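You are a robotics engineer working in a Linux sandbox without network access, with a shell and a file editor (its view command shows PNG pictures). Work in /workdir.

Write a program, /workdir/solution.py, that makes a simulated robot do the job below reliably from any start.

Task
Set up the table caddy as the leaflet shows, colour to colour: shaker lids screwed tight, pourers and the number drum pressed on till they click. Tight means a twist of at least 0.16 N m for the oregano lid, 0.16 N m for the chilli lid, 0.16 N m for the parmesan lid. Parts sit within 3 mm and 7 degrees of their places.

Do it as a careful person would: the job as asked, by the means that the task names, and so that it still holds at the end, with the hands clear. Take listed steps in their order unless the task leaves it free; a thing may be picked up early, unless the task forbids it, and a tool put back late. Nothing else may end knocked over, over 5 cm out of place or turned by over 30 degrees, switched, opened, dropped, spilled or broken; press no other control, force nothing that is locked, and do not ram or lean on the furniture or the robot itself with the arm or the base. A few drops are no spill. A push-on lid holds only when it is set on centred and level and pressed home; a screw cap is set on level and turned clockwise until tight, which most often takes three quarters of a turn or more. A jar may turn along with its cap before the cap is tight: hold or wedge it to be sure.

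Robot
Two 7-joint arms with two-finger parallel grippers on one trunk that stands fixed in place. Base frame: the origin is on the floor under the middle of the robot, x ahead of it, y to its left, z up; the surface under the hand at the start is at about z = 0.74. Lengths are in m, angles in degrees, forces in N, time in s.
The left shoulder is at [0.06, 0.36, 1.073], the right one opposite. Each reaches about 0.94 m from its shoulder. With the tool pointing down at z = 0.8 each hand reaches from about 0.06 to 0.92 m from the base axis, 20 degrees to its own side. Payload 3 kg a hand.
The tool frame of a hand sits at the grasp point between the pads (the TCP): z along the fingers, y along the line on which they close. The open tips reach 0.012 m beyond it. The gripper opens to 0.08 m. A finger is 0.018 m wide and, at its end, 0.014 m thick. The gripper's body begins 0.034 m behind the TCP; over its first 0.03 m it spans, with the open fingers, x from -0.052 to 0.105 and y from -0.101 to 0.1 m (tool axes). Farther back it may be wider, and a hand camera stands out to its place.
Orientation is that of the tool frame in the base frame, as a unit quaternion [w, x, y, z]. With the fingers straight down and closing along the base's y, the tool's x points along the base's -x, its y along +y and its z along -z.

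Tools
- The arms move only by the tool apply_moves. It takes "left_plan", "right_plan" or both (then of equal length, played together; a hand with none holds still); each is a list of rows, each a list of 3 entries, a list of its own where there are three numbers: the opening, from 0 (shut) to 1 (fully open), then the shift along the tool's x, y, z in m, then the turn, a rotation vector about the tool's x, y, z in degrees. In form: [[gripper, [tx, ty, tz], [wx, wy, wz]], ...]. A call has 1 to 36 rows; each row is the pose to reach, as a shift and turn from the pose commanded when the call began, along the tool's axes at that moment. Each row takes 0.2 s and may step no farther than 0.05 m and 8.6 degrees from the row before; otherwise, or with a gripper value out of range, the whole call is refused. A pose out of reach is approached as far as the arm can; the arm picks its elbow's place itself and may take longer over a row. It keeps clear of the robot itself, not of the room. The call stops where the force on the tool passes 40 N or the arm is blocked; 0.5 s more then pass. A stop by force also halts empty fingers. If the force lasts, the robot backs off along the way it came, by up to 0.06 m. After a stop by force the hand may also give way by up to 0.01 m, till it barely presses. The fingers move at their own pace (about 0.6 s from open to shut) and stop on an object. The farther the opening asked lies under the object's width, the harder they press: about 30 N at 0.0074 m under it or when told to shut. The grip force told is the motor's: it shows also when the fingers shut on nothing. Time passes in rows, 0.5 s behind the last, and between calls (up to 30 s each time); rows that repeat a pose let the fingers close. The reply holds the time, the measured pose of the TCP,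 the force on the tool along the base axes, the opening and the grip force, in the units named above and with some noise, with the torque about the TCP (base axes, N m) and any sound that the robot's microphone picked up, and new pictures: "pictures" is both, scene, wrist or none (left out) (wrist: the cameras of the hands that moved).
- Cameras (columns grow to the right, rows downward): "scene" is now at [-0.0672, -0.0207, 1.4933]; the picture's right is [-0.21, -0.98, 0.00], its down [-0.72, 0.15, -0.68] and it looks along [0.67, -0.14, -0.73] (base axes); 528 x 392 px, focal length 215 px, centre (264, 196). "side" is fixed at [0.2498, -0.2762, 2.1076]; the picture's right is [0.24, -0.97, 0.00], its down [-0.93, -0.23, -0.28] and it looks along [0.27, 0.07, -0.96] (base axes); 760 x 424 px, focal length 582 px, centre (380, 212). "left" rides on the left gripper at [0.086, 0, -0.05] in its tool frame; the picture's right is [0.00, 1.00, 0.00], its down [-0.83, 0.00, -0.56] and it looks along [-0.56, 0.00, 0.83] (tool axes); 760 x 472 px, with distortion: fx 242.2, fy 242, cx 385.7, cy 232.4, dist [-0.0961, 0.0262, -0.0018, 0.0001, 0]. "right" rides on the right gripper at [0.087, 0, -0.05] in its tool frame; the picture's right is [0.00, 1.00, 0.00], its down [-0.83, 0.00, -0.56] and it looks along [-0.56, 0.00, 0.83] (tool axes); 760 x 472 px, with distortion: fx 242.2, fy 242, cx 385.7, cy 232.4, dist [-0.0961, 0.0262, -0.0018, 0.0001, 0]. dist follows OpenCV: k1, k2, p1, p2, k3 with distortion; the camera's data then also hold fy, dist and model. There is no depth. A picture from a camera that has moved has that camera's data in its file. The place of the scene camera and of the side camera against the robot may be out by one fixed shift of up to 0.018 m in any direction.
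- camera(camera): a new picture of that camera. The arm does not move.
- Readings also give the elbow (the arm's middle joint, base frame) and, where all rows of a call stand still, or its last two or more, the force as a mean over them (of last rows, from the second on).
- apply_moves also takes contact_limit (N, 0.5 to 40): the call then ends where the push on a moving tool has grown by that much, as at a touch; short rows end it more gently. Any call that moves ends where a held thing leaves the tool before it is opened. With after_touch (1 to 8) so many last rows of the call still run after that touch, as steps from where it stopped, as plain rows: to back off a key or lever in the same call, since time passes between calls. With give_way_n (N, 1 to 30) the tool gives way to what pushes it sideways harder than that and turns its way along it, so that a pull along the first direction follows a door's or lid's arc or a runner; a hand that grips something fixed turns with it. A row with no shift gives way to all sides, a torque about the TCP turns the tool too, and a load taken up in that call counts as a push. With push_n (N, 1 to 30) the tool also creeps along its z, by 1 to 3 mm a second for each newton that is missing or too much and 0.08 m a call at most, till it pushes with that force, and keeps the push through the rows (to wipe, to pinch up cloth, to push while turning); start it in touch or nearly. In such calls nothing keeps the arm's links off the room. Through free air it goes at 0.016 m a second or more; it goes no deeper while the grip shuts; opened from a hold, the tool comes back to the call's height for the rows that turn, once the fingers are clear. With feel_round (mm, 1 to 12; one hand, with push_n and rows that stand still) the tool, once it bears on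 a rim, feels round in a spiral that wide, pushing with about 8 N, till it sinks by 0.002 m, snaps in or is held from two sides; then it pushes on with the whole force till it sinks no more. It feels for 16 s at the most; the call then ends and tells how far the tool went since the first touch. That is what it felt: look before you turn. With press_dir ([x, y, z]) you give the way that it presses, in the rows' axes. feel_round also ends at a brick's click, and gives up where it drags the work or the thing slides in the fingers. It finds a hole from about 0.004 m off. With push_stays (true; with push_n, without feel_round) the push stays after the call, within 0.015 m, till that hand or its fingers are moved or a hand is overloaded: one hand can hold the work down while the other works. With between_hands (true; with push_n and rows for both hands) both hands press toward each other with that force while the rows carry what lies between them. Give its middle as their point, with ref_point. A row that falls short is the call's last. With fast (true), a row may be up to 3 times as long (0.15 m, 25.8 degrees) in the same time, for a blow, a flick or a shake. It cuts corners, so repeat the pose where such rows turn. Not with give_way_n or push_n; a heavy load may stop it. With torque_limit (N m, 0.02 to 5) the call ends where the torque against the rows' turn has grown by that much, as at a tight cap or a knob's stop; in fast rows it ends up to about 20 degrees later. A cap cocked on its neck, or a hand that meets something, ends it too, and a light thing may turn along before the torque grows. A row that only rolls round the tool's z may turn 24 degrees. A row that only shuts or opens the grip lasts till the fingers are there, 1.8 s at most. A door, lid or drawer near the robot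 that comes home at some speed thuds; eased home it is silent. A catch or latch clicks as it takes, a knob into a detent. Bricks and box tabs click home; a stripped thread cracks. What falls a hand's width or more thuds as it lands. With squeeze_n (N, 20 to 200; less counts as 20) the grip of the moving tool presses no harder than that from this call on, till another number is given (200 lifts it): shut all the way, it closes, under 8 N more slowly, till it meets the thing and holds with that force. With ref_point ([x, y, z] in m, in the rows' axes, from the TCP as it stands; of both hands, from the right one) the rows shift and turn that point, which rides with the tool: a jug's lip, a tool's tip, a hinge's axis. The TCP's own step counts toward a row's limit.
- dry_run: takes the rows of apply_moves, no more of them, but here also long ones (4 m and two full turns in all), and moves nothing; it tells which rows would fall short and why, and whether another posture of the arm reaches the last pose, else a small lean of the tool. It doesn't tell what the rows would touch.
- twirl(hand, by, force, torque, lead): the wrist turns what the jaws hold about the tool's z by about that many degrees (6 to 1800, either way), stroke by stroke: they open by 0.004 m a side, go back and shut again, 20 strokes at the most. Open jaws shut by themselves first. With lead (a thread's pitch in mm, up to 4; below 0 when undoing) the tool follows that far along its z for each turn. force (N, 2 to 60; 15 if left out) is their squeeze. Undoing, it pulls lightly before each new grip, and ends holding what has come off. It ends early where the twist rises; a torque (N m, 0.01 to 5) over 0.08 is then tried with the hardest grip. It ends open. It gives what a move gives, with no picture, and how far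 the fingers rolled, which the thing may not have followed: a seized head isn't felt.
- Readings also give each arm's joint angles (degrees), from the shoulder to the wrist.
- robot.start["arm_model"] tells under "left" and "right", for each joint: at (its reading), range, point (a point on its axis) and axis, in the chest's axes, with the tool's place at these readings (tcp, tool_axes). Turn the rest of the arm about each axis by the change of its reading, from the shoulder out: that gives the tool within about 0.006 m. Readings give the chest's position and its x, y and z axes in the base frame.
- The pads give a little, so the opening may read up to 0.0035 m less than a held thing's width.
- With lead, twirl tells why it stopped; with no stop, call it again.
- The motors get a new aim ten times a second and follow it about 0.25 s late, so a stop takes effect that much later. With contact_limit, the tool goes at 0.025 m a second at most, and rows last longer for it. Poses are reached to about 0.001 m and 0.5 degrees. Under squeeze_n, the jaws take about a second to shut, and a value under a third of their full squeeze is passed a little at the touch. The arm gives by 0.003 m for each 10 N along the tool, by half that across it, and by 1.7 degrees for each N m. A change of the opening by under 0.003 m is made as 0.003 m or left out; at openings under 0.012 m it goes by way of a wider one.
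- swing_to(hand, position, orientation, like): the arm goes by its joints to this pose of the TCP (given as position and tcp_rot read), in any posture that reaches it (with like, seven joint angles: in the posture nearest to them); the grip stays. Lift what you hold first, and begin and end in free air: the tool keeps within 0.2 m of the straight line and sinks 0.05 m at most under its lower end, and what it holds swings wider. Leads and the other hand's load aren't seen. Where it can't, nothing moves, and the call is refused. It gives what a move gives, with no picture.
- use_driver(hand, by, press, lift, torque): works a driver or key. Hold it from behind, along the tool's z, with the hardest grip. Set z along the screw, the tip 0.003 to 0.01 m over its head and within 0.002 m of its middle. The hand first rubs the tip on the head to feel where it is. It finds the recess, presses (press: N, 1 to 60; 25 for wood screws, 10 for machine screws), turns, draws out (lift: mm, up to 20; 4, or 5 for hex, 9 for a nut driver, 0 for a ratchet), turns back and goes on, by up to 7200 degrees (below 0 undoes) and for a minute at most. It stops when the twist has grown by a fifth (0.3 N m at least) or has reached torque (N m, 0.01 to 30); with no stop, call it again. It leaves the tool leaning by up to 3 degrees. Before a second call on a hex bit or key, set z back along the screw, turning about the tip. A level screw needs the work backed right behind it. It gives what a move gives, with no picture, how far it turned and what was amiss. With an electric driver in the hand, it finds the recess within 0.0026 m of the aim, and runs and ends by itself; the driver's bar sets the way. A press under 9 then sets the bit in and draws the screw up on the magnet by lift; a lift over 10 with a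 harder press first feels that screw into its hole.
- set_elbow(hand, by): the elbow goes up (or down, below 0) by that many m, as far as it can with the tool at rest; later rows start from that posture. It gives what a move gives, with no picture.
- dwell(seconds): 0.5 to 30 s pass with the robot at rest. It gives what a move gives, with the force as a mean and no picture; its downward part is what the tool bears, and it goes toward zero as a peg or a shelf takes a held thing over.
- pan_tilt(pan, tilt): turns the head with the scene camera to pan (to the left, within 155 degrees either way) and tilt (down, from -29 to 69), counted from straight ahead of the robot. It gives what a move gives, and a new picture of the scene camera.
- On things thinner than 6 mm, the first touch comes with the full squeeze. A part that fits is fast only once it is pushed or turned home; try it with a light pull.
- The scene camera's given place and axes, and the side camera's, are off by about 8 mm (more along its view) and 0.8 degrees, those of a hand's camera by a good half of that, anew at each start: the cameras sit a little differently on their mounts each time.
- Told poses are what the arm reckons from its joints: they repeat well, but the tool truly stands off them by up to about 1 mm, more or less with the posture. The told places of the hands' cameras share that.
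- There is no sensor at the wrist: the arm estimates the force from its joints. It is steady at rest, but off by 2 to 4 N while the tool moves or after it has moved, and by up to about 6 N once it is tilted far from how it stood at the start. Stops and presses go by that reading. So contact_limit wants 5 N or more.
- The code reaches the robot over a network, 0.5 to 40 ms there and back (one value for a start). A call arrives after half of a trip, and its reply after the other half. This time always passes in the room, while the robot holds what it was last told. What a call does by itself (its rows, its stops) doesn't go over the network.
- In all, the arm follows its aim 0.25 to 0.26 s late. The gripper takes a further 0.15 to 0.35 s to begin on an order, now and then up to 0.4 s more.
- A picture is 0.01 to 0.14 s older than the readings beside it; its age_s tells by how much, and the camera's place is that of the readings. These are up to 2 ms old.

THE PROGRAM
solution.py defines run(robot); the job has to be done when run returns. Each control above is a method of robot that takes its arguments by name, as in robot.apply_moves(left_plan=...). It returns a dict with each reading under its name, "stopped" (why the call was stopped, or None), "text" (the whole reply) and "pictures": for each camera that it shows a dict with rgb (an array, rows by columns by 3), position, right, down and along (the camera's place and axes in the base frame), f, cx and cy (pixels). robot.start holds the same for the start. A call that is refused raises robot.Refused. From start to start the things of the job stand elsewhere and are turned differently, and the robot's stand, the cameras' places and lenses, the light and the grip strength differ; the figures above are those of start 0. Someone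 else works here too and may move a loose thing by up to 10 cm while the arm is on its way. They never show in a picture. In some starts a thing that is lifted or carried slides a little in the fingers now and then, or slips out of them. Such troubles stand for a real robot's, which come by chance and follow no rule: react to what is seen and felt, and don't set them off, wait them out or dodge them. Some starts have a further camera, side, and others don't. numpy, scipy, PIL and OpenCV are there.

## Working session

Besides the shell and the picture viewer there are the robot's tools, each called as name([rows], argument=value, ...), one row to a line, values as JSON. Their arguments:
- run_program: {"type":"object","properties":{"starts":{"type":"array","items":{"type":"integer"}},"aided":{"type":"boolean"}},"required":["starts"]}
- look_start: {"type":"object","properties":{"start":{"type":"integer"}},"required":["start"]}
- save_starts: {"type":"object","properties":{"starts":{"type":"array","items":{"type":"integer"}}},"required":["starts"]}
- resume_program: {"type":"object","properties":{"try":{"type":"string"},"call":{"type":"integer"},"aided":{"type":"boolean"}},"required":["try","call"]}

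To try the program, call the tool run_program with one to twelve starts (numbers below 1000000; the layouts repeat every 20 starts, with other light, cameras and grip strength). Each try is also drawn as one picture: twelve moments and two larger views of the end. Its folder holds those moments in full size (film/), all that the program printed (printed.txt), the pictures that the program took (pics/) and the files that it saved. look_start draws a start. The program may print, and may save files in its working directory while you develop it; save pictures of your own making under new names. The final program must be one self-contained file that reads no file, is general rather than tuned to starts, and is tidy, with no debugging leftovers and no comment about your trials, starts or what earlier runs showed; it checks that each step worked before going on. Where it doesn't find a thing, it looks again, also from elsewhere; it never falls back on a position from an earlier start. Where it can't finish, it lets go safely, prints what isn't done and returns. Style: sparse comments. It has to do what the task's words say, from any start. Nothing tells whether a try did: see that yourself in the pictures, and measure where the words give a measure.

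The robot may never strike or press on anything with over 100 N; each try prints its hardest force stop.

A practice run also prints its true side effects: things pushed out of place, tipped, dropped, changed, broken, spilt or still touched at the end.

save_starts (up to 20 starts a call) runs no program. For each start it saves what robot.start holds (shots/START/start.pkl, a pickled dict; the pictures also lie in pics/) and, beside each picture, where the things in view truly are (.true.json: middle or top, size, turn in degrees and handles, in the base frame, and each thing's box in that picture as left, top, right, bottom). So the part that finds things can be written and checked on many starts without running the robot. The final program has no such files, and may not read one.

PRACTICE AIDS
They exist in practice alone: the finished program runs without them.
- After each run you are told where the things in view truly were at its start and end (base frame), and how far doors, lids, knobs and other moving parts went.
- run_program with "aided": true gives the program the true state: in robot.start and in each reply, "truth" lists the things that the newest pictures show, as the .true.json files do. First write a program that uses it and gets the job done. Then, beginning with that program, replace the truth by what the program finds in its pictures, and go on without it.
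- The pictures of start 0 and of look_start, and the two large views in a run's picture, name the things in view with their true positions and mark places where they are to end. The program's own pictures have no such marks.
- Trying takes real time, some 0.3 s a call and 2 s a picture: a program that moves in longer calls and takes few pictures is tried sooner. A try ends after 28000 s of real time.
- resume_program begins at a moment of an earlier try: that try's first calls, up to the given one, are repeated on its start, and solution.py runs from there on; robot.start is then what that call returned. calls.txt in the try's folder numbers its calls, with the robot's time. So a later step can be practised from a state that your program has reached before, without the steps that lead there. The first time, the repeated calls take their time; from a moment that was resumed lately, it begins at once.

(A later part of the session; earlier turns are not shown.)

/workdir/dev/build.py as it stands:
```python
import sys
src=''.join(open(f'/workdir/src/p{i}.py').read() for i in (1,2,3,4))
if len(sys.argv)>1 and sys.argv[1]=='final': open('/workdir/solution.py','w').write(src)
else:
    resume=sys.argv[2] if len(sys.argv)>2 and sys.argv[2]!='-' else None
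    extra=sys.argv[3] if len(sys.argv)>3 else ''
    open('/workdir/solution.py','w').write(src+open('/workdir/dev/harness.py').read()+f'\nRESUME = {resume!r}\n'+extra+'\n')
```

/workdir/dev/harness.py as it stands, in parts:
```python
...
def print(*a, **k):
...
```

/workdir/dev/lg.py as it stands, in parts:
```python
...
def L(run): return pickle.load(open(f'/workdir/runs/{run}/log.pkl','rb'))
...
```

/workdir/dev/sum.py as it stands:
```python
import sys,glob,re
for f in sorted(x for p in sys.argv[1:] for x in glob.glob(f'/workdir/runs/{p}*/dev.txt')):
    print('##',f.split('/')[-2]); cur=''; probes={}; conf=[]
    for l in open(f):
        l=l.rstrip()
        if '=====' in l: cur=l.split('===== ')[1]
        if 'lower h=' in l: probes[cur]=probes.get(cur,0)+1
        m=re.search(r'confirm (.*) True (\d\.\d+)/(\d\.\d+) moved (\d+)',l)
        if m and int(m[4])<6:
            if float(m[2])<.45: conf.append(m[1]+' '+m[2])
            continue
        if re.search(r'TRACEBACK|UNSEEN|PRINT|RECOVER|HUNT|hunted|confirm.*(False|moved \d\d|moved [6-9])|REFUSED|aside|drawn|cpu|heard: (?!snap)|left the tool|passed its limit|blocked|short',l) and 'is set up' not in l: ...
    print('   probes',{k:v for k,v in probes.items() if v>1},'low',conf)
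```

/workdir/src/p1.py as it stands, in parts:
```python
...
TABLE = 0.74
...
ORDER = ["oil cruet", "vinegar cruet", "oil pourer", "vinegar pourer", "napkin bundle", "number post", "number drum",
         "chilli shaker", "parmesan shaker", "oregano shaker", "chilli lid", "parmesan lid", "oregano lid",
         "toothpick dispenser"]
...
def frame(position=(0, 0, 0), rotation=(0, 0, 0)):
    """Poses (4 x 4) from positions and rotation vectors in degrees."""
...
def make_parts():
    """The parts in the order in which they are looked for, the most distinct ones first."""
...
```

run_program(starts=[29,33], aided=true)

```text
start 29: the program ran to its end; ended at 260 s after 185 calls; force stops 0; side effects: none; picture: runs/025_start29/film.png
truly, at the start (base frame, m): table caddy middle [0.674, 0.044, 0.753], turned -178.0 degrees; oil cruet middle [0.729, 0.208, 0.805], turned 73.0 degrees; vinegar cruet middle [0.819, -0.145, 0.805], turned -151.0 degrees; oregano shaker middle [0.466, -0.054, 0.778], turned -110.0 degrees; chilli shaker middle [0.677, 0.442, 0.778], turned -51.0 degrees; parmesan shaker middle [0.562, 0.295, 0.778], turned 33.0 degrees; toothpick dispenser middle [0.736, -0.152, 0.776], turned -113.0 degrees; napkin bundle middle [0.681, -0.135, 0.782], turned -87.0 degrees; number post middle [0.465, 0.097, 0.75], turned 74.0 degrees; oil pourer middle [0.484, 0.236, 0.755], turned -114.0 degrees; vinegar pourer middle [0.504, -0.224, 0.755], turned 119.0 degrees; oregano lid middle [0.458, -0.142, 0.748], turned 68.0 degrees; chilli lid middle [0.733, -0.233, 0.748], turned -18.0 degrees; parmesan lid middle [0.659, -0.233, 0.748], turned -180.0 degrees; number drum middle [0.445, 0.339, 0.76], turned 41.0 degrees
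truly, at the end (base frame, m): table caddy middle [0.674, 0.044, 0.753], turned -178.0 degrees; oil cruet middle [0.774, 0.0, 0.813], turned 70.0 degrees; vinegar cruet middle [0.579, -0.008, 0.813], turned -138.0 degrees; oregano shaker middle [0.466, -0.054, 0.778], turned -110.0 degrees; chilli shaker middle [0.717, 0.488, 0.762], turned -37.0 degrees; parmesan shaker middle [0.562, 0.295, 0.778], turned 33.0 degrees; toothpick dispenser middle [0.736, -0.152, 0.776], turned -113.0 degrees; napkin bundle middle [0.681, -0.135, 0.782], turned -87.0 degrees; number post middle [0.465, 0.097, 0.75], turned 74.0 degrees; oil pourer middle [0.484, 0.236, 0.755], turned -114.0 degrees; vinegar pourer middle [0.504, -0.224, 0.755], turned 119.0 degrees; oregano lid middle [0.458, -0.142, 0.748], turned 68.0 degrees; chilli lid middle [0.733, -0.233, 0.748], turned -18.0 degrees; parmesan lid middle [0.659, -0.233, 0.748], turned -180.0 degrees; number drum middle [0.445, 0.339, 0.76], turned 41.0 degrees
Not done: oil pourer, vinegar pourer, napkin bundle, number post, number drum, chilli shaker, parmesan shaker, oregano shaker, chilli lid, parmesan lid, oregano lid, toothpick dispenser

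start 33: the program ran to its end; ended at 268 s after 192 calls; force stops 0; side effects: none; picture: runs/025_start33/film.png
truly, at the start (base frame, m): table caddy middle [0.595, -0.018, 0.753], turned -163.0 degrees; oil cruet middle [0.578, 0.208, 0.805], turned -126.0 degrees; vinegar cruet middle [0.354, -0.31, 0.805], turned -106.0 degrees; oregano shaker middle [0.397, 0.33, 0.778], turned 83.0 degrees; chilli shaker middle [0.554, 0.368, 0.778], turned 66.0 degrees; parmesan shaker middle [0.481, 0.203, 0.778], turned 79.0 degrees; toothpick dispenser middle [0.398, -0.057, 0.776], turned 77.0 degrees; napkin bundle middle [0.47, -0.252, 0.782], turned -30.0 degrees; number post middle [0.405, 0.071, 0.75], turned 91.0 degrees; oil pourer middle [0.666, 0.167, 0.755], turned -128.0 degrees; vinegar pourer middle [0.732, -0.219, 0.755], turned 145.0 degrees; oregano lid middle [0.485, -0.437, 0.748], turned -57.0 degrees; chilli lid middle [0.625, -0.264, 0.748], turned 178.0 degrees; parmesan lid middle [0.378, -0.17, 0.748], turned 175.0 degrees; number drum middle [0.347, 0.145, 0.76], turned -125.0 degrees
truly, at the end (base frame, m): table caddy middle [0.595, -0.019, 0.753], turned -163.0 degrees; oil cruet middle [0.703, -0.037, 0.813], turned -73.0 degrees; vinegar cruet middle [0.514, -0.093, 0.813], turned -115.0 degrees; oregano shaker middle [0.397, 0.33, 0.778], turned 83.0 degrees; chilli shaker middle [0.554, 0.368, 0.778], turned 66.0 degrees; parmesan shaker middle [0.481, 0.203, 0.778], turned 79.0 degrees; toothpick dispenser middle [0.398, -0.057, 0.776], turned 77.0 degrees; napkin bundle middle [0.47, -0.252, 0.782], turned -30.0 degrees; number post middle [0.405, 0.071, 0.75], turned 91.0 degrees; oil pourer middle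 [0.666, 0.167, 0.755], turned -128.0 degrees; vinegar pourer middle [0.732, -0.219, 0.755], turned 145.0 degrees; oregano lid middle [0.485, -0.437, 0.748], turned -57.0 degrees; chilli lid middle [0.625, -0.264, 0.748], turned 178.0 degrees; parmesan lid middle [0.378, -0.17, 0.748], turned 175.0 degrees; number drum middle [0.347, 0.145, 0.76], turned -125.0 degrees
Not done: oil pourer, vinegar pourer, napkin bundle, number post, number drum, chilli shaker, parmesan shaker, oregano shaker, chilli lid, parmesan lid, oregano lid, toothpick dispenser
```

```bash
cd /workdir; for s in 29 33; do echo "# $s"; grep -E "PRINT|pick |hunted|TRACE|UNSEEN|lower" runs/025_start$s/dev.txt | cut -c1-150 | head -40; done
```

```text
# 29
[34 52s]  pick oil cruet left cost 0.5 lean 20>20 head -90>-90
[52 90s] PRINT DROPPED oil cruet [0.653, 0.368, 0.763] -4.0 91
[60 97s]  hunted [-1.1  0.6  1.3] tilt 90.0/91
[60 97s]  pick oil cruet left cost 16.9 lean 15>-75 head 89>92
[76 120s]   lower h=2.4 stop dev [ 0.4 -0.1] F [ 1.7  2.2 -1.2] true off x 0.5 y -1.4 z 0.813 tilt 1
[79 122s]  UNSEEN oil cruet 1
[82 126s]  pick vinegar cruet right cost 0.6 lean 20>20 head 20>-0
[95 145s] PRINT topple vinegar cruet the right arm was held up: None
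[99 150s]   lower h=-0.2 stop dev [0.2 0.7] F [ 0.6 -0.1  0.9] true off x -179.6 y -211.8 z 0.805 tilt 0
[110 167s]  hunted [ 0.   0.6 -0. ] tilt 0.0/0
[110 167s]  pick vinegar cruet right cost 0.4 lean 20>20 head 50>30
[122 180s] PRINT topple vinegar cruet the right arm was held up: None
[126 186s]   lower h=0.1 stop dev [0.9 0. ] F [ 1.  -0.5 -0.1] true off x -51.1 y -273.4 z 0.805 tilt 0
[137 203s]  hunted [ 0.1 -0.5 -0. ] tilt 0.0/0
[137 203s]  pick vinegar cruet right cost 0.4 lean 20>20 head 50>30
[149 216s] PRINT topple vinegar cruet the right arm was held up: None
[153 222s]   lower h=0.2 stop dev [ 0.4 -0.6] F [-0.3 -1.1  0.3] true off x -51.7 y -274.2 z 0.805 tilt 0
[164 238s]  hunted [-0.3 -0.6 -0. ] tilt 0.0/0
[164 238s]  pick vinegar cruet right cost 0.5 lean 20>20 head 40>52
[180 255s]   lower h=0.4 stop dev [-0.2  0.3] F [-0.1 -0.3 -0.8] true off x -0.3 y -1.4 z 0.813 tilt 0
[185 260s] PRINT Not done: oil pourer, vinegar pourer, napkin bundle, number post, number drum, chilli shaker, parmesan shaker, oregano shaker, chilli
# 33
[36 51s]  pick oil cruet left cost 0.5 lean 20>20 head -90>-70
[54 90s] PRINT DROPPED oil cruet [0.684, 0.336, 0.761] 33.0 93
[64 105s]  hunted [-1.3 -0.3  3.3] tilt 90.0/93
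[64 105s]  pick oil cruet left cost 17.3 lean 15>-75 head 109>96
[82 129s]   lower h=6.8 stop dev [0.1 0.4] F [-2.8 -4.1  1. ] true off x 1.8 y -0.0 z 0.813 tilt 1
[86 134s]  UNSEEN oil cruet 1
[90 141s]  pick vinegar cruet right cost 1.3 lean 30>30 head 180>150
[103 160s] PRINT topple vinegar cruet the right arm was held up: None
[108 166s]   lower h=0.6 stop dev [ 0.4 -0.4] F [-1.3  0.5 -0.1] true off x -161.3 y 218.4 z 0.806 tilt 1
[117 177s]  hunted [-1.   0.3 -0. ] tilt 0.0/0
[117 177s]  pick vinegar cruet right cost 1.2 lean 30>30 head 180>150
[130 193s] PRINT topple vinegar cruet the right arm was held up: None
[135 199s]   lower h=0.5 stop dev [-0.2 -0.2] F [-1.1  2.   0. ] true off x -162.3 y 220.4 z 0.806 tilt 1
[144 209s]  hunted [-1.5  0.5 -0. ] tilt 0.0/0
[144 209s]  pick vinegar cruet right cost 1.2 lean 30>30 head 180>150
[157 226s] PRINT topple vinegar cruet the right arm was held up: None
[162 232s]   lower h=0.4 stop dev [-0.3  0.2] F [-2.6  0.8 -0.8] true off x -161.3 y 222.4 z 0.806 tilt 1
[171 242s]  hunted [-0.6  0.4 -0. ] tilt 0.0/0
[171 242s]  pick vinegar cruet right cost 1.3 lean 30>30 head 180>166
[187 262s]   lower h=0.2 stop dev [0.6 0.6] F [-2.8  1.3  0.9] true off x -0.4 y -0.5 z 0.813 tilt 0
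[192 268s] PRINT Not done: oil pourer, vinegar pourer, napkin bundle, number post, number drum, chilli shaker, parmesan shaker, oregano shaker, chilli
```

```bash
cd /workdir && python3 dev/build.py dev && cat > dev/judge.py <<'E'
"""Judges aided runs from the last truth in their logs."""
exec(open('/workdir/dev/lg.py').read())
Z={'cruet':.813,'pourer':.891,'bundle':.79,'post':.819,'drum':.898,'shaker':.786,'lid':.821,'dispenser':.784}
for f in sorted(x for p in sys.argv[1:] for x in glob.glob(f'/workdir/runs/{p}*/log.pkl')):
    run=f.split('/')[-2]; T={}
    for n,name,kw,r in L(run)['log']:
        for t in r.get('truth',[]): T[t['name']]=t
    if not T: continue
    c=frame((*T['table caddy']['centre'][:2],TABLE),(0,0,T['table caddy']['yaw'])); parts=make_parts(); bad=[]; worst=0
    for k in ORDER:
        p=parts[k]; t=T[k]; b=k if p.base=='table caddy' else p.base
        d=np.linalg.norm((c@parts[b].seat)[:2,3]-t['centre'][:2])*1e3; worst=max(worst,d)
        if d>3 or abs(t['centre'][2]-Z[p.kind])>.0015 or t['tilt']>2: bad.append(f"{k} d{d:.1f} z{t['centre'][2]} t{t['tilt']}")
    print(run,f'worst {worst:.1f}',bad)
E
python3 dev/judge.py 021 023
```

```text
021_start25 worst 2.0 []
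021_start27 worst 1.4 []
021_start29 worst 1.4 []
021_start30 worst 177.7 ['toothpick dispenser d177.7 z0.756 t90']
021_start32 worst 1.4 []
021_start33 worst 1.8 []
023_start30 worst 1.8 []
023_start34 worst 1.0 []
023_start35 worst 1.9 []
023_start37 worst 179.4 ['napkin bundle d179.4 z0.782 t0']
023_start38 worst 1.8 []
023_start39 worst 1.3 []
```

run_program(starts=[40,41,42,43,44,48,51,56,57,62], aided=true)

```text
start 40: the program ran to its end; ended at 726 s after 542 calls; force stops 0; side effects: none; picture: runs/026_start40/film.png
truly, at the start (base frame, m): table caddy middle [0.584, -0.183, 0.753], turned -99.0 degrees; oil cruet middle [0.568, 0.109, 0.805], turned 157.0 degrees; vinegar cruet middle [0.793, -0.301, 0.805], turned -23.0 degrees; oregano shaker middle [0.685, 0.039, 0.778], turned -34.0 degrees; chilli shaker middle [0.765, 0.007, 0.778], turned 69.0 degrees; parmesan shaker middle [0.434, 0.059, 0.778], turned -84.0 degrees; toothpick dispenser middle [0.749, -0.122, 0.776], turned -136.0 degrees; napkin bundle middle [0.456, -0.532, 0.782], turned -94.0 degrees; number post middle [0.437, -0.089, 0.75], turned 85.0 degrees; oil pourer middle [0.681, 0.172, 0.755], turned 168.0 degrees; vinegar pourer middle [0.389, -0.374, 0.755], turned -28.0 degrees; oregano lid middle [0.565, -0.465, 0.748], turned 34.0 degrees; chilli lid middle [0.81, -0.468, 0.748], turned -29.0 degrees; parmesan lid middle [0.427, -0.21, 0.748], turned -134.0 degrees; number drum middle [0.441, 0.19, 0.76], turned 125.0 degrees
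truly, at the end (base frame, m): table caddy middle [0.586, -0.184, 0.753], turned -99.0 degrees; oil cruet middle [0.649, -0.094, 0.813], turned 138.0 degrees; vinegar cruet middle [0.62, -0.289, 0.813], turned -22.0 degrees; oregano shaker middle [0.553, -0.079, 0.786], turned -91.0 degrees; chilli shaker middle [0.545, -0.144, 0.786], turned -4.0 degrees; parmesan shaker middle [0.533, -0.209, 0.786], turned -178.0 degrees; toothpick dispenser middle [0.525, -0.274, 0.784], turned 125.0 degrees; napkin bundle middle [0.64, -0.193, 0.79], turned -99.0 degrees; number post middle [0.592, -0.185, 0.819], turned -9.0 degrees; oil pourer middle [0.649, -0.094, 0.891], turned -47.0 degrees; vinegar pourer middle [0.62, -0.289, 0.891], turned -87.0 degrees; oregano lid middle [0.553, -0.079, 0.821], turned -162.0 degrees; chilli lid middle [0.545, -0.144, 0.821], turned 156.0 degrees; parmesan lid middle [0.533, -0.209, 0.821], turned 42.0 degrees; number drum middle [0.592, -0.185, 0.898], turned 86.0 degrees
The caddy is set up.

start 41: the program ran to its end; ended at 734 s after 513 calls; force stops 0; side effects: none; picture: runs/026_start41/film.png
truly, at the start (base frame, m): table caddy middle [0.691, -0.016, 0.753], turned -94.0 degrees; oil cruet middle [0.76, 0.252, 0.805], turned -129.0 degrees; vinegar cruet middle [0.593, -0.23, 0.805], turned 88.0 degrees; oregano shaker middle [0.646, 0.226, 0.778], turned 115.0 degrees; chilli shaker middle [0.549, 0.158, 0.778], turned 154.0 degrees; parmesan shaker middle [0.434, 0.033, 0.778], turned 175.0 degrees; toothpick dispenser middle [0.72, -0.414, 0.776], turned -97.0 degrees; napkin bundle middle [0.736, -0.317, 0.782], turned -87.0 degrees; number post middle [0.527, -0.089, 0.75], turned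 78.0 degrees; oil pourer middle [0.731, 0.351, 0.755], turned 144.0 degrees; vinegar pourer middle [0.639, -0.331, 0.755], turned -83.0 degrees; oregano lid middle [0.437, -0.116, 0.748], turned -113.0 degrees; chilli lid middle [0.671, -0.49, 0.748], turned -98.0 degrees; parmesan lid middle [0.476, -0.222, 0.748], turned 132.0 degrees; number drum middle [0.466, 0.297, 0.76], turned 61.0 degrees
truly, at the end (base frame, m): table caddy middle [0.694, -0.017, 0.753], turned -94.0 degrees; oil cruet middle [0.75, 0.077, 0.813], turned -144.0 degrees; vinegar cruet middle [0.735, -0.118, 0.813], turned 103.0 degrees; oregano shaker middle [0.654, 0.085, 0.786], turned 13.0 degrees; chilli shaker middle [0.648, 0.021, 0.786], turned 56.0 degrees; parmesan shaker middle [0.645, -0.046, 0.786], turned 97.0 degrees; toothpick dispenser middle [0.639, -0.11, 0.784], turned -71.0 degrees; napkin bundle middle [0.749, -0.021, 0.79], turned -94.0 degrees; number post middle [0.7, -0.017, 0.819], turned -4.0 degrees; oil pourer middle [0.75, 0.077, 0.891], turned 134.0 degrees; vinegar pourer middle [0.735, -0.118, 0.891], turned -84.0 degrees; oregano lid middle [0.654, 0.085, 0.821], turned 5.0 degrees; chilli lid middle [0.648, 0.021, 0.821], turned -25.0 degrees; parmesan lid middle [0.645, -0.046, 0.822], turned 136.0 degrees; number drum middle [0.7, -0.017, 0.898], turned 26.0 degrees
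parmesan lid: no clear route
parmesan lid: no clear route
parmesan lid: no clear route
parmesan lid: no clear route
parmesan lid: no clear route
parmesan lid: no clear route
parmesan lid: no clear route
parmesan lid: no clear route
parmesan lid: no clear route
parmesan lid: no clear route
parmesan lid: no clear route
parmesan lid: no clear route
parmesan lid: no clear route
parmesan lid: no clear route
parmesan lid: things keep turning up elsewhere
The caddy is set up.

start 42: the program ran to its end; ended at 707 s after 499 calls; force stops 0; side effects: none; picture: runs/026_start42/film.png
truly, at the start (base frame, m): table caddy middle [0.596, -0.037, 0.753], turned 111.0 degrees; oil cruet middle [0.791, 0.073, 0.805], turned -140.0 degrees; vinegar cruet middle [0.46, -0.314, 0.805], turned -82.0 degrees; oregano shaker middle [0.48, 0.235, 0.778], turned 19.0 degrees; chilli shaker middle [0.563, 0.248, 0.778], turned 159.0 degrees; parmesan shaker middle [0.366, -0.037, 0.778], turned 132.0 degrees; toothpick dispenser middle [0.604, -0.246, 0.776], turned 169.0 degrees; napkin bundle middle [0.628, -0.38, 0.782], turned -91.0 degrees; number post middle [0.428, 0.022, 0.75], turned 95.0 degrees; oil pourer middle [0.71, 0.298, 0.755], turned 130.0 degrees; vinegar pourer middle [0.721, -0.369, 0.755], turned 3.0 degrees; oregano lid middle [0.674, -0.28, 0.748], turned -71.0 degrees; chilli lid middle [0.534, -0.381, 0.748], turned -142.0 degrees; parmesan lid middle [0.421, -0.133, 0.748], turned 27.0 degrees; number drum middle [0.443, 0.365, 0.76], turned 67.0 degrees
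truly, at the end (base frame, m): table caddy middle [0.6, -0.037, 0.753], turned 111.0 degrees; oil cruet middle [0.591, -0.146, 0.813], turned -168.0 degrees; vinegar cruet middle [0.521, 0.036, 0.813], turned -81.0 degrees; oregano shaker middle [0.68, -0.111, 0.786], turned -52.0 degrees; chilli shaker middle [0.656, -0.05, 0.786], turned 137.0 degrees; parmesan shaker middle [0.633, 0.011, 0.786], turned 164.0 degrees; toothpick dispenser middle [0.61, 0.071, 0.784], turned -110.0 degrees; napkin bundle middle [0.548, -0.058, 0.79], turned -69.0 degrees; number post middle [0.595, -0.04, 0.819], turned -159.0 degrees; oil pourer middle [0.591, -0.146, 0.891], turned 82.0 degrees; vinegar pourer middle [0.521, 0.036, 0.891], turned -19.0 degrees; oregano lid middle [0.68, -0.111, 0.821], turned 58.0 degrees; chilli lid middle [0.656, -0.05, 0.821], turned -13.0 degrees; parmesan lid middle [0.633, 0.011, 0.821], turned 139.0 degrees; number drum middle [0.595, -0.04, 0.898], turned 39.0 degrees
The caddy is set up.

start 43: the program ran to its end; ended at 721 s after 490 calls; force stops 0; side effects: none; picture: runs/026_start43/film.png
truly, at the start (base frame, m): table caddy middle [0.694, 0.0, 0.753], turned -87.0 degrees; oil cruet middle [0.84, 0.263, 0.805], turned -175.0 degrees; vinegar cruet middle [0.845, -0.048, 0.805], turned 82.0 degrees; oregano shaker middle [0.905, 0.171, 0.778], turned 34.0 degrees; chilli shaker middle [0.564, 0.338, 0.778], turned -138.0 degrees; parmesan shaker middle [0.547, 0.126, 0.778], turned -172.0 degrees; toothpick dispenser middle [0.561, -0.051, 0.776], turned -52.0 degrees; napkin bundle middle [0.864, -0.451, 0.782], turned 151.0 degrees; number post middle [0.489, -0.072, 0.75], turned 85.0 degrees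; oil pourer middle [0.545, 0.197, 0.755], turned 141.0 degrees; vinegar pourer middle [0.714, -0.322, 0.755], turned 123.0 degrees; oregano lid middle [0.523, -0.432, 0.748], turned -170.0 degrees; chilli lid middle [0.662, -0.197, 0.748], turned 127.0 degrees; parmesan lid middle [0.747, -0.232, 0.748], turned -22.0 degrees; number drum middle [0.664, 0.186, 0.76], turned 140.0 degrees
truly, at the end (base frame, m): table caddy middle [0.697, 0.001, 0.753], turned -87.0 degrees; oil cruet middle [0.741, 0.101, 0.813], turned 168.0 degrees; vinegar cruet middle [0.751, -0.095, 0.813], turned 85.0 degrees; oregano shaker middle [0.643, 0.096, 0.786], turned -44.0 degrees; chilli shaker middle [0.646, 0.032, 0.786], turned 107.0 degrees; parmesan shaker middle [0.65, -0.035, 0.786], turned 106.0 degrees; toothpick dispenser middle [0.654, -0.099, 0.784], turned -59.0 degrees; napkin bundle middle [0.754, 0.003, 0.79], turned 93.0 degrees; number post middle [0.703, 0.001, 0.819], turned 3.0 degrees; oil pourer middle [0.741, 0.101, 0.891], turned -108.0 degrees; vinegar pourer middle [0.751, -0.095, 0.891], turned -78.0 degrees; oregano lid middle [0.643, 0.096, 0.821], turned -18.0 degrees; chilli lid middle [0.646, 0.032, 0.821], turned -158.0 degrees; parmesan lid middle [0.65, -0.035, 0.821], turned 107.0 degrees; number drum middle [0.703, 0.001, 0.898], turned 122.0 degrees
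The caddy is set up.

start 44: the program ran to its end; ended at 767 s after 526 calls; force stops 0; side effects: none; picture: runs/026_start44/film.png
truly, at the start (base frame, m): table caddy middle [0.589, -0.005, 0.753], turned 93.0 degrees; oil cruet middle [0.585, 0.243, 0.805], turned -132.0 degrees; vinegar cruet middle [0.457, -0.401, 0.805], turned 163.0 degrees; oregano shaker middle [0.406, 0.064, 0.778], turned -74.0 degrees; chilli shaker middle [0.392, 0.137, 0.778], turned 161.0 degrees; parmesan shaker middle [0.397, 0.212, 0.778], turned -14.0 degrees; toothpick dispenser middle [0.701, -0.332, 0.776], turned 164.0 degrees; napkin bundle middle [0.527, -0.504, 0.782], turned -22.0 degrees; number post middle [0.358, -0.068, 0.75], turned 106.0 degrees; oil pourer middle [0.496, 0.19, 0.755], turned 59.0 degrees; vinegar pourer middle [0.574, -0.352, 0.755], turned -41.0 degrees; oregano lid middle [0.371, -0.224, 0.748], turned -71.0 degrees; chilli lid middle [0.455, -0.277, 0.748], turned -35.0 degrees; parmesan lid middle [0.371, -0.348, 0.748], turned -2.0 degrees; number drum middle [0.296, 0.209, 0.76], turned -32.0 degrees; leaflet middle [0.85, -0.075, 0.873], turned -82.0 degrees
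truly, at the end (base frame, m): table caddy middle [0.593, -0.005, 0.753], turned 93.0 degrees; oil cruet middle [0.55, -0.105, 0.813], turned -159.0 degrees; vinegar cruet middle [0.541, 0.09, 0.813], turned -156.0 degrees; oregano shaker middle [0.646, -0.1, 0.786], turned -102.0 degrees; chilli shaker middle [0.642, -0.035, 0.786], turned 136.0 degrees; parmesan shaker middle [0.64, 0.031, 0.786], turned -56.0 degrees; toothpick dispenser middle [0.637, 0.096, 0.784], turned -143.0 degrees; napkin bundle middle [0.537, -0.007, 0.79], turned 93.0 degrees; number post middle [0.587, -0.005, 0.819], turned -177.0 degrees; oil pourer middle [0.55, -0.105, 0.891], turned 82.0 degrees; vinegar pourer middle [0.541, 0.09, 0.891], turned -47.0 degrees; oregano lid middle [0.646, -0.1, 0.821], turned 72.0 degrees; chilli lid middle [0.642, -0.035, 0.821], turned 100.0 degrees; parmesan lid middle [0.64, 0.031, 0.821], turned 115.0 degrees; number drum middle [0.587, -0.005, 0.898], turned -69.0 degrees
vinegar cruet: the right arm was held up: stopped in row 3 (right hand): the held thing left the tool; the commanded pose is now the measured one
vinegar cruet: the right arm was held up: stopped in row 4 (right hand): the held thing left the tool; the commanded pose is now the measured one
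The caddy is set up.

start 48: the program ran to its end; ended at 752 s after 532 calls; force stops 1, the hardest at 40 N; side effects: none; picture: runs/026_start48/film.png
truly, at the start (base frame, m): table caddy middle [0.55, -0.05, 0.753], turned -90.0 degrees; oil cruet middle [0.575, 0.179, 0.805], turned -174.0 degrees; vinegar cruet middle [0.694, 0.019, 0.805], turned -126.0 degrees; oregano shaker middle [0.334, 0.264, 0.778], turned 30.0 degrees; chilli shaker middle [0.667, 0.267, 0.778], turned -26.0 degrees; parmesan shaker middle [0.413, -0.221, 0.778], turned 51.0 degrees; toothpick dispenser middle [0.6, -0.399, 0.776], turned -131.0 degrees; napkin bundle middle [0.492, -0.311, 0.782], turned -166.0 degrees; number post middle [0.396, -0.004, 0.75], turned 83.0 degrees; oil pourer middle [0.453, 0.136, 0.755], turned -147.0 degrees; vinegar pourer middle [0.533, -0.228, 0.755], turned 172.0 degrees; oregano lid middle [0.332, -0.34, 0.748], turned 170.0 degrees; chilli lid middle [0.344, -0.129, 0.748], turned -123.0 degrees; parmesan lid middle [0.688, -0.141, 0.748], turned -133.0 degrees; number drum middle [0.586, 0.263, 0.76], turned 68.0 degrees; leaflet middle [0.881, -0.049, 0.873], turned -83.0 degrees
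truly, at the end (base frame, m): table caddy middle [0.552, -0.052, 0.753], turned -90.0 degrees; oil cruet middle [0.601, 0.046, 0.813], turned 180.0 degrees; vinegar cruet middle [0.601, -0.15, 0.813], turned -127.0 degrees; oregano shaker middle [0.504, 0.047, 0.786], turned 80.0 degrees; chilli shaker middle [0.505, -0.018, 0.786], turned -121.0 degrees; parmesan shaker middle [0.504, -0.084, 0.786], turned 40.0 degrees; toothpick dispenser middle [0.504, -0.15, 0.784], turned -101.0 degrees; napkin bundle middle [0.607, -0.052, 0.79], turned -90.0 degrees; number post middle [0.558, -0.052, 0.819], turned 0.0 degrees; oil pourer middle [0.601, 0.046, 0.891], turned -71.0 degrees; vinegar pourer middle [0.601, -0.15, 0.891], turned 50.0 degrees; oregano lid middle [0.504, 0.047, 0.821], turned -29.0 degrees; chilli lid middle [0.505, -0.018, 0.821], turned 52.0 degrees; parmesan lid middle [0.504, -0.084, 0.821], turned -84.0 degrees; number drum middle [0.558, -0.052, 0.898], turned 38.0 degrees
vinegar cruet: the left arm was held up: stopped in row 4 (left hand): the held thing left the tool; the commanded pose is now the measured one
The caddy is set up.

start 51: the program ran to its end; ended at 839 s after 578 calls; force stops 0; side effects: none; picture: runs/026_start51/film.png
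truly, at the start (base frame, m): table caddy middle [0.701, 0.047, 0.753], turned 85.0 degrees; oil cruet middle [0.863, 0.11, 0.805], turned 59.0 degrees; vinegar cruet middle [0.715, -0.28, 0.805], turned 161.0 degrees; oregano shaker middle [0.647, 0.388, 0.778], turned 109.0 degrees; chilli shaker middle [0.464, 0.305, 0.778], turned 123.0 degrees; parmesan shaker middle [0.779, 0.402, 0.778], turned 175.0 degrees; toothpick dispenser middle [0.569, -0.107, 0.776], turned -79.0 degrees; napkin bundle middle [0.577, -0.207, 0.782], turned 71.0 degrees; number post middle [0.506, 0.105, 0.75], turned 71.0 degrees; oil pourer middle [0.673, 0.255, 0.755], turned 79.0 degrees; vinegar pourer middle [0.527, -0.345, 0.755], turned 124.0 degrees; oregano lid middle [0.858, -0.062, 0.748], turned 168.0 degrees; chilli lid middle [0.763, -0.156, 0.748], turned 125.0 degrees; parmesan lid middle [0.508, -0.024, 0.748], turned 140.0 degrees; number drum middle [0.562, 0.3, 0.76], turned 66.0 degrees
truly, at the end (base frame, m): table caddy middle [0.661, 0.048, 0.753], turned 74.0 degrees; oil cruet middle [0.588, -0.032, 0.813], turned 42.0 degrees; vinegar cruet middle [0.644, 0.156, 0.813], turned -165.0 degrees; oregano shaker middle [0.68, -0.059, 0.786], turned 35.0 degrees; chilli shaker middle [0.697, 0.004, 0.786], turned 88.0 degrees; parmesan shaker middle [0.717, 0.066, 0.786], turned 28.0 degrees; toothpick dispenser middle [0.735, 0.129, 0.784], turned 84.0 degrees; napkin bundle middle [0.608, 0.064, 0.79], turned 74.0 degrees; number post middle [0.656, 0.049, 0.819], turned 74.0 degrees; oil pourer middle [0.588, -0.032, 0.891], turned -148.0 degrees; vinegar pourer middle [0.644, 0.156, 0.891], turned -67.0 degrees; oregano lid middle [0.68, -0.059,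 0.821], turned 44.0 degrees; chilli lid middle [0.697, 0.004, 0.821], turned -70.0 degrees; parmesan lid middle [0.717, 0.066, 0.821], turned 93.0 degrees; number drum middle [0.656, 0.049, 0.898], turned 50.0 degrees
The caddy is set up.

start 56: the program ran to its end; ended at 1562 s after 1384 calls; force stops 0; side effects: none; picture: runs/026_start56/film.png
truly, at the start (base frame, m): table caddy middle [0.717, -0.052, 0.753], turned 87.0 degrees; oil cruet middle [0.765, 0.168, 0.805], turned 102.0 degrees; vinegar cruet middle [0.865, -0.235, 0.805], turned 57.0 degrees; oregano shaker middle [0.61, 0.207, 0.778], turned 109.0 degrees; chilli shaker middle [0.717, 0.244, 0.778], turned 110.0 degrees; parmesan shaker middle [0.612, 0.132, 0.778], turned -152.0 degrees; toothpick dispenser middle [0.782, -0.328, 0.776], turned -168.0 degrees; napkin bundle middle [0.608, -0.325, 0.782], turned -91.0 degrees; number post middle [0.56, -0.007, 0.75], turned 59.0 degrees; oil pourer middle [0.79, 0.271, 0.755], turned 78.0 degrees; vinegar pourer middle [0.732, -0.256, 0.755], turned -50.0 degrees; oregano lid middle [0.541, -0.139, 0.748], turned -175.0 degrees; chilli lid middle [0.615, -0.463, 0.748], turned -26.0 degrees; parmesan lid middle [0.515, 0.209, 0.748], turned -39.0 degrees; number drum middle [0.629, 0.346, 0.76], turned -2.0 degrees
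truly, at the end (base frame, m): table caddy middle [0.677, -0.051, 0.753], turned 63.0 degrees; oil cruet middle [0.59, -0.116, 0.813], turned 75.0 degrees; vinegar cruet middle [0.68, 0.058, 0.813], turned 82.0 degrees; oregano shaker middle [0.676, -0.16, 0.786], turned 84.0 degrees; chilli shaker middle [0.706, -0.102, 0.786], turned 124.0 degrees; parmesan shaker middle [0.735, -0.043, 0.786], turned -29.0 degrees; toothpick dispenser middle [0.765, 0.015, 0.784], turned -89.0 degrees; napkin bundle middle [0.628, -0.025, 0.79], turned -117.0 degrees; number post middle [0.672, -0.049, 0.819], turned -117.0 degrees; oil pourer middle [0.59, -0.116, 0.891], turned 52.0 degrees; vinegar pourer middle [0.68, 0.058, 0.891], turned -61.0 degrees; oregano lid middle [0.676, -0.16, 0.821], turned -8.0 degrees; chilli lid middle [0.677, -0.38, 0.748], turned 29.0 degrees; parmesan lid middle [0.735, -0.043, 0.821], turned 113.0 degrees; number drum middle [0.672, -0.049, 0.898], turned -19.0 degrees
chilli shaker: the right arm was held up: stopped in row 4 (right hand): the held thing left the tool; the commanded pose is now the measured one
chilli lid: the right arm was held up: stopped (right hand): the held thing left the tool; the commanded pose is now the measured one
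chilli lid: it won't go in
chilli lid: it won't go in
chilli lid: it won't go in
parmesan lid: no clear route
toothpick dispenser: the right arm was held up: stopped in row 4 (right hand): the held thing left the tool; the commanded pose is now the measured one
chilli lid: it won't go in
chilli lid: it won't go in
chilli lid: it won't go in
chilli lid: it won't go in
Not done: chilli lid

start 57: the program ran to its end; ended at 721 s after 492 calls; force stops 0; side effects: none; picture: runs/026_start57/film.png
truly, at the start (base frame, m): table caddy middle [0.567, -0.004, 0.753], turned -89.0 degrees; oil cruet middle [0.374, 0.181, 0.805], turned 171.0 degrees; vinegar cruet middle [0.506, -0.287, 0.805], turned 72.0 degrees; oregano shaker middle [0.658, 0.226, 0.778], turned -39.0 degrees; chilli shaker middle [0.489, 0.279, 0.778], turned -77.0 degrees; parmesan shaker middle [0.354, 0.25, 0.778], turned -93.0 degrees; toothpick dispenser middle [0.458, -0.182, 0.776], turned 10.0 degrees; napkin bundle middle [0.717, -0.156, 0.782], turned 81.0 degrees; number post middle [0.395, 0.049, 0.75], turned 88.0 degrees; oil pourer middle [0.707, 0.1, 0.755], turned -36.0 degrees; vinegar pourer middle [0.482, -0.384, 0.755], turned 133.0 degrees; oregano lid middle [0.658, -0.296, 0.748], turned 89.0 degrees; chilli lid middle [0.361, -0.244, 0.748], turned -44.0 degrees; parmesan lid middle [0.376, -0.098, 0.748], turned 17.0 degrees; number drum middle [0.622, 0.342, 0.76], turned 177.0 degrees; leaflet middle [0.902, -0.108, 0.873], turned -84.0 degrees
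truly, at the end (base frame, m): table caddy middle [0.569, -0.003, 0.753], turned -89.0 degrees; oil cruet middle [0.617, 0.095, 0.813], turned 151.0 degrees; vinegar cruet middle [0.619, -0.101, 0.813], turned 93.0 degrees; oregano shaker middle [0.519, 0.095, 0.786], turned -82.0 degrees; chilli shaker middle [0.52, 0.03, 0.786], turned 165.0 degrees; parmesan shaker middle [0.522, -0.036, 0.786], turned -149.0 degrees; toothpick dispenser middle [0.523, -0.101, 0.784], turned 11.0 degrees; napkin bundle middle [0.626, -0.002, 0.79], turned -89.0 degrees; number post middle [0.575, -0.003, 0.819], turned 1.0 degrees; oil pourer middle [0.617, 0.095, 0.891], turned 42.0 degrees; vinegar pourer middle [0.619, -0.101, 0.891], turned -69.0 degrees; oregano lid middle [0.519, 0.095, 0.821], turned -105.0 degrees; chilli lid middle [0.52, 0.03, 0.821], turned 58.0 degrees; parmesan lid middle [0.522, -0.036, 0.821], turned -29.0 degrees; number drum middle [0.575, -0.003, 0.898], turned 148.0 degrees
The caddy is set up.

start 62: the program ran to its end; ended at 754 s after 518 calls; force stops 0; side effects: none; picture: runs/026_start62/film.png
truly, at the start (base frame, m): table caddy middle [0.596, -0.037, 0.753], turned 111.0 degrees; oil cruet middle [0.791, 0.073, 0.805], turned -140.0 degrees; vinegar cruet middle [0.46, -0.314, 0.805], turned -82.0 degrees; oregano shaker middle [0.48, 0.235, 0.778], turned 19.0 degrees; chilli shaker middle [0.563, 0.248, 0.778], turned 159.0 degrees; parmesan shaker middle [0.366, -0.037, 0.778], turned 132.0 degrees; toothpick dispenser middle [0.604, -0.246, 0.776], turned 169.0 degrees; napkin bundle middle [0.628, -0.38, 0.782], turned -91.0 degrees; number post middle [0.428, 0.022, 0.75], turned 95.0 degrees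; oil pourer middle [0.71, 0.298, 0.755], turned 130.0 degrees; vinegar pourer middle [0.721, -0.369, 0.755], turned 3.0 degrees; oregano lid middle [0.674, -0.28, 0.748], turned -71.0 degrees; chilli lid middle [0.534, -0.381, 0.748], turned -142.0 degrees; parmesan lid middle [0.421, -0.133, 0.748], turned 27.0 degrees; number drum middle [0.443, 0.365, 0.76], turned 67.0 degrees
truly, at the end (base frame, m): table caddy middle [0.601, -0.037, 0.753], turned 111.0 degrees; oil cruet middle [0.592, -0.146, 0.813], turned -158.0 degrees; vinegar cruet middle [0.52, 0.037, 0.813], turned -67.0 degrees; oregano shaker middle [0.681, -0.11, 0.786], turned -53.0 degrees; chilli shaker middle [0.657, -0.05, 0.786], turned 145.0 degrees; parmesan shaker middle [0.634, 0.011, 0.786], turned 164.0 degrees; toothpick dispenser middle [0.61, 0.071, 0.784], turned -119.0 degrees; napkin bundle middle [0.549, -0.057, 0.79], turned -69.0 degrees; number post middle [0.595, -0.04, 0.819], turned -159.0 degrees; oil pourer middle [0.592, -0.146, 0.891], turned 80.0 degrees; vinegar pourer middle [0.52, 0.037, 0.891], turned -10.0 degrees; oregano lid middle [0.681, -0.11, 0.821], turned 67.0 degrees; chilli lid middle [0.657, -0.05, 0.821], turned -15.0 degrees; parmesan lid middle [0.634, 0.011, 0.821], turned 142.0 degrees; number drum middle [0.595, -0.04, 0.898], turned 39.0 degrees
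The caddy is set up.
```

```bash
cd /workdir && python3 dev/judge.py 026 && python3 dev/sum.py 026 | grep -v "RECOVER\|no clear route\|> apply_moves.*left the tool" | sed 's/; the commanded.*//' | cut -c1-170 | head -120
```

```text
026_start40 worst 2.0 []
026_start41 worst 1.8 []
026_start42 worst 1.6 []
026_start43 worst 1.5 []
026_start44 worst 1.3 []
026_start48 worst 1.4 []
026_start51 worst 2.2 []
026_start56 worst 279.2 ['chilli lid d279.2 z0.748 t180']
026_start57 worst 1.9 []
026_start62 worst 1.3 []
## 026_start40
   [542 726s] cpu 35
   probes {'vinegar cruet': 3, 'number post': 9, 'number drum': 3, 'chilli shaker': 3, 'oregano shaker': 3} low []
## 026_start41
   [98 145s]  aside napkin bundle
   [374 515s]    > apply_moves left hand out of reach, approached as far as the arm can: row 1 (row 1: joint 7 at its end (1 is at the shoulder); short by 0.0 m and 8.0 d
   [386 540s]    > apply_moves left hand out of reach, approached as far as the arm can: row 1 (row 1: joint 7 at its end (1 is at the shoulder); short by 0.0 m and 8.0 d
   [390 546s]    > apply_moves left hand out of reach, approached as far as the arm can: row 1 (row 1: joint 6, 7 at its end (1 is at the shoulder); short by 0.002 m and 
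   [394 552s]    > apply_moves left hand out of reach, approached as far as the arm can: row 1 (row 1: joint 7 at its end (1 is at the shoulder); short by 0.001 m and 12.
   [398 558s]    > apply_moves left hand out of reach, approached as far as the arm can: row 1 (row 1: joint 7 at its end (1 is at the shoulder); short by 0.001 m and 11.
   [402 564s]    > apply_moves left hand out of reach, approached as far as the arm can: row 1 (row 1: joint 7 at its end (1 is at the shoulder); short by 0.001 m and 11.
   [406 570s] PRINT parmesan lid: things keep turning up elsewhere
   [513 734s] cpu 43
   probes {'oil cruet': 2, 'vinegar pourer': 4} low []
## 026_start42
   [499 707s] cpu 43
   probes {'number post': 2} low []
## 026_start43
   [490 721s] cpu 34
   probes {} low []
## 026_start44
   [67 113s] PRINT vinegar cruet: the right arm was held up: stopped in row 3 (right hand): the held thing left the tool
   [71 118s] HUNT vinegar cruet
   [75 124s]  hunted [ 0.2 -0.7 -0. ] tilt 0.0/0
   [85 134s] PRINT vinegar cruet: the right arm was held up: stopped in row 4 (right hand): the held thing left the tool
   [89 139s] HUNT vinegar cruet
   [93 144s]  hunted [-0.2 -0.2 -0. ] tilt 0.0/0
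   [526 767s] cpu 41
   probes {'parmesan lid': 2} low []
## 026_start48
   [64 103s] PRINT vinegar cruet: the left arm was held up: stopped in row 4 (left hand): the held thing left the tool
   [69 111s] HUNT vinegar cruet
   [75 122s]  hunted [ 0.4  0.6 -0. ] tilt 0.0/0
   [119 177s]  aside napkin bundle
   [428 601s]    > apply_moves stopped in row 13 (left hand): the force on the tool passed its limit at 40 N (the readings are from after the stop)
   [532 752s] cpu 40
   probes {'vinegar pourer': 2} low []
## 026_start51
   [32 48s]  aside number post
   [64 128s] drawn [-0.2  0.8 -0.1] tilt 0.0/0 {'name': 'table caddy', 'centre': [0.657, 0.047, 0.753], 'size': [0.27, 0.168, 0.026], 'yaw': 73.0, 'tilt': 0, 'foot_top_z'
   [578 839s] cpu 52
   probes {'number post': 9} low []
## 026_start56
   [32 49s]  aside oregano lid
   [49 91s]  aside number post
   [81 153s] drawn [-0.4 -0.2 -0.1] tilt 0.0/0 {'name': 'table caddy', 'centre': [0.673, -0.053, 0.753], 'size': [0.27, 0.168, 0.026], 'yaw': 63.0, 'tilt': 0, 'foot_top_z
   [129 212s]    confirm chilli shaker True 0.04/0.82 moved 78 [0.4 1.3 0. ] tilt 0.0/0
   [303 412s] PRINT chilli shaker: the right arm was held up: stopped in row 4 (right hand): the held thing left the tool
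   [307 417s] HUNT chilli shaker
   [312 424s]  hunted [-0.7  0.6  0.3] tilt 90.0/90
   [403 543s]    > swing_to heard: thud | stopped (right hand): the held thing left the tool
   [403 543s] PRINT chilli lid: the right arm was held up: stopped (right hand): the held thing left the tool
   [408 550s] HUNT chilli lid
   [412 553s]  hunted [0.8 1.4 0. ] tilt 0.0/180
   [501 626s] PRINT chilli lid: it won't go in
   [511 638s] HUNT chilli lid
   [515 642s]  hunted [1.3 0.4 0. ] tilt 0.0/180
   [604 715s] PRINT chilli lid: it won't go in
   [614 729s] HUNT chilli lid
   [618 732s]  hunted [0.7 0.8 0. ] tilt 0.0/180
   [707 809s] PRINT chilli lid: it won't go in
   [717 823s] HUNT chilli lid
   [721 827s]  hunted [ 0.5 -1.8  0. ] tilt 0.0/180 (old)
   [906 1109s] PRINT toothpick dispenser: the right arm was held up: stopped in row 4 (right hand): the held thing left the tool
   [910 1113s] HUNT toothpick dispenser
   [914 1117s]  hunted [-41.6 -38.2 -20. ] tilt 90.0/0 (old)
   [1053 1261s] PRINT chilli lid: it won't go in
   [1063 1273s] HUNT chilli lid
   [1067 1276s]  hunted [0.7 0.9 0. ] tilt 0.0/180
   [1156 1349s] PRINT chilli lid: it won't go in
   [1166 1360s] HUNT chilli lid
   [1170 1363s]  hunted [0.3 1.  0. ] tilt 0.0/180
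   [1259 1441s] PRINT chilli lid: it won't go in
   [1269 1452s] HUNT chilli lid
   [1273 1457s]  hunted [ 2.  -2.4  0. ] tilt 0.0/180 (old)
   [1362 1534s] PRINT chilli lid: it won't go in
   [1372 1545s] HUNT chilli lid
   [1376 1550s]  hunted [-0.4 -0.1  0. ] tilt 0.0/180
   [1384 1562s] PRINT Not done: chilli lid
   [1384 1562s] cpu 76
   probes {'': 2, 'number post': 13, 'chilli shaker': 2, 'chilli lid': 140, 'oregano lid': 2, 'toothpick dispenser': 2} low []
## 026_start57
   [34 50s] HUNT parmesan shaker
   [42 87s]  hunted [-0.4  0.8  0. ] tilt 0.0/0
   [492 721s] cpu 42
   probes {} low []
## 026_start62
   [34 52s] HUNT number post
   [42 89s]  hunted [-0.8 -0.2  0. ] tilt 90.0/90
   [518 754s] cpu 50
   probes {'number post': 2, 'oregano lid': 3} low []
```

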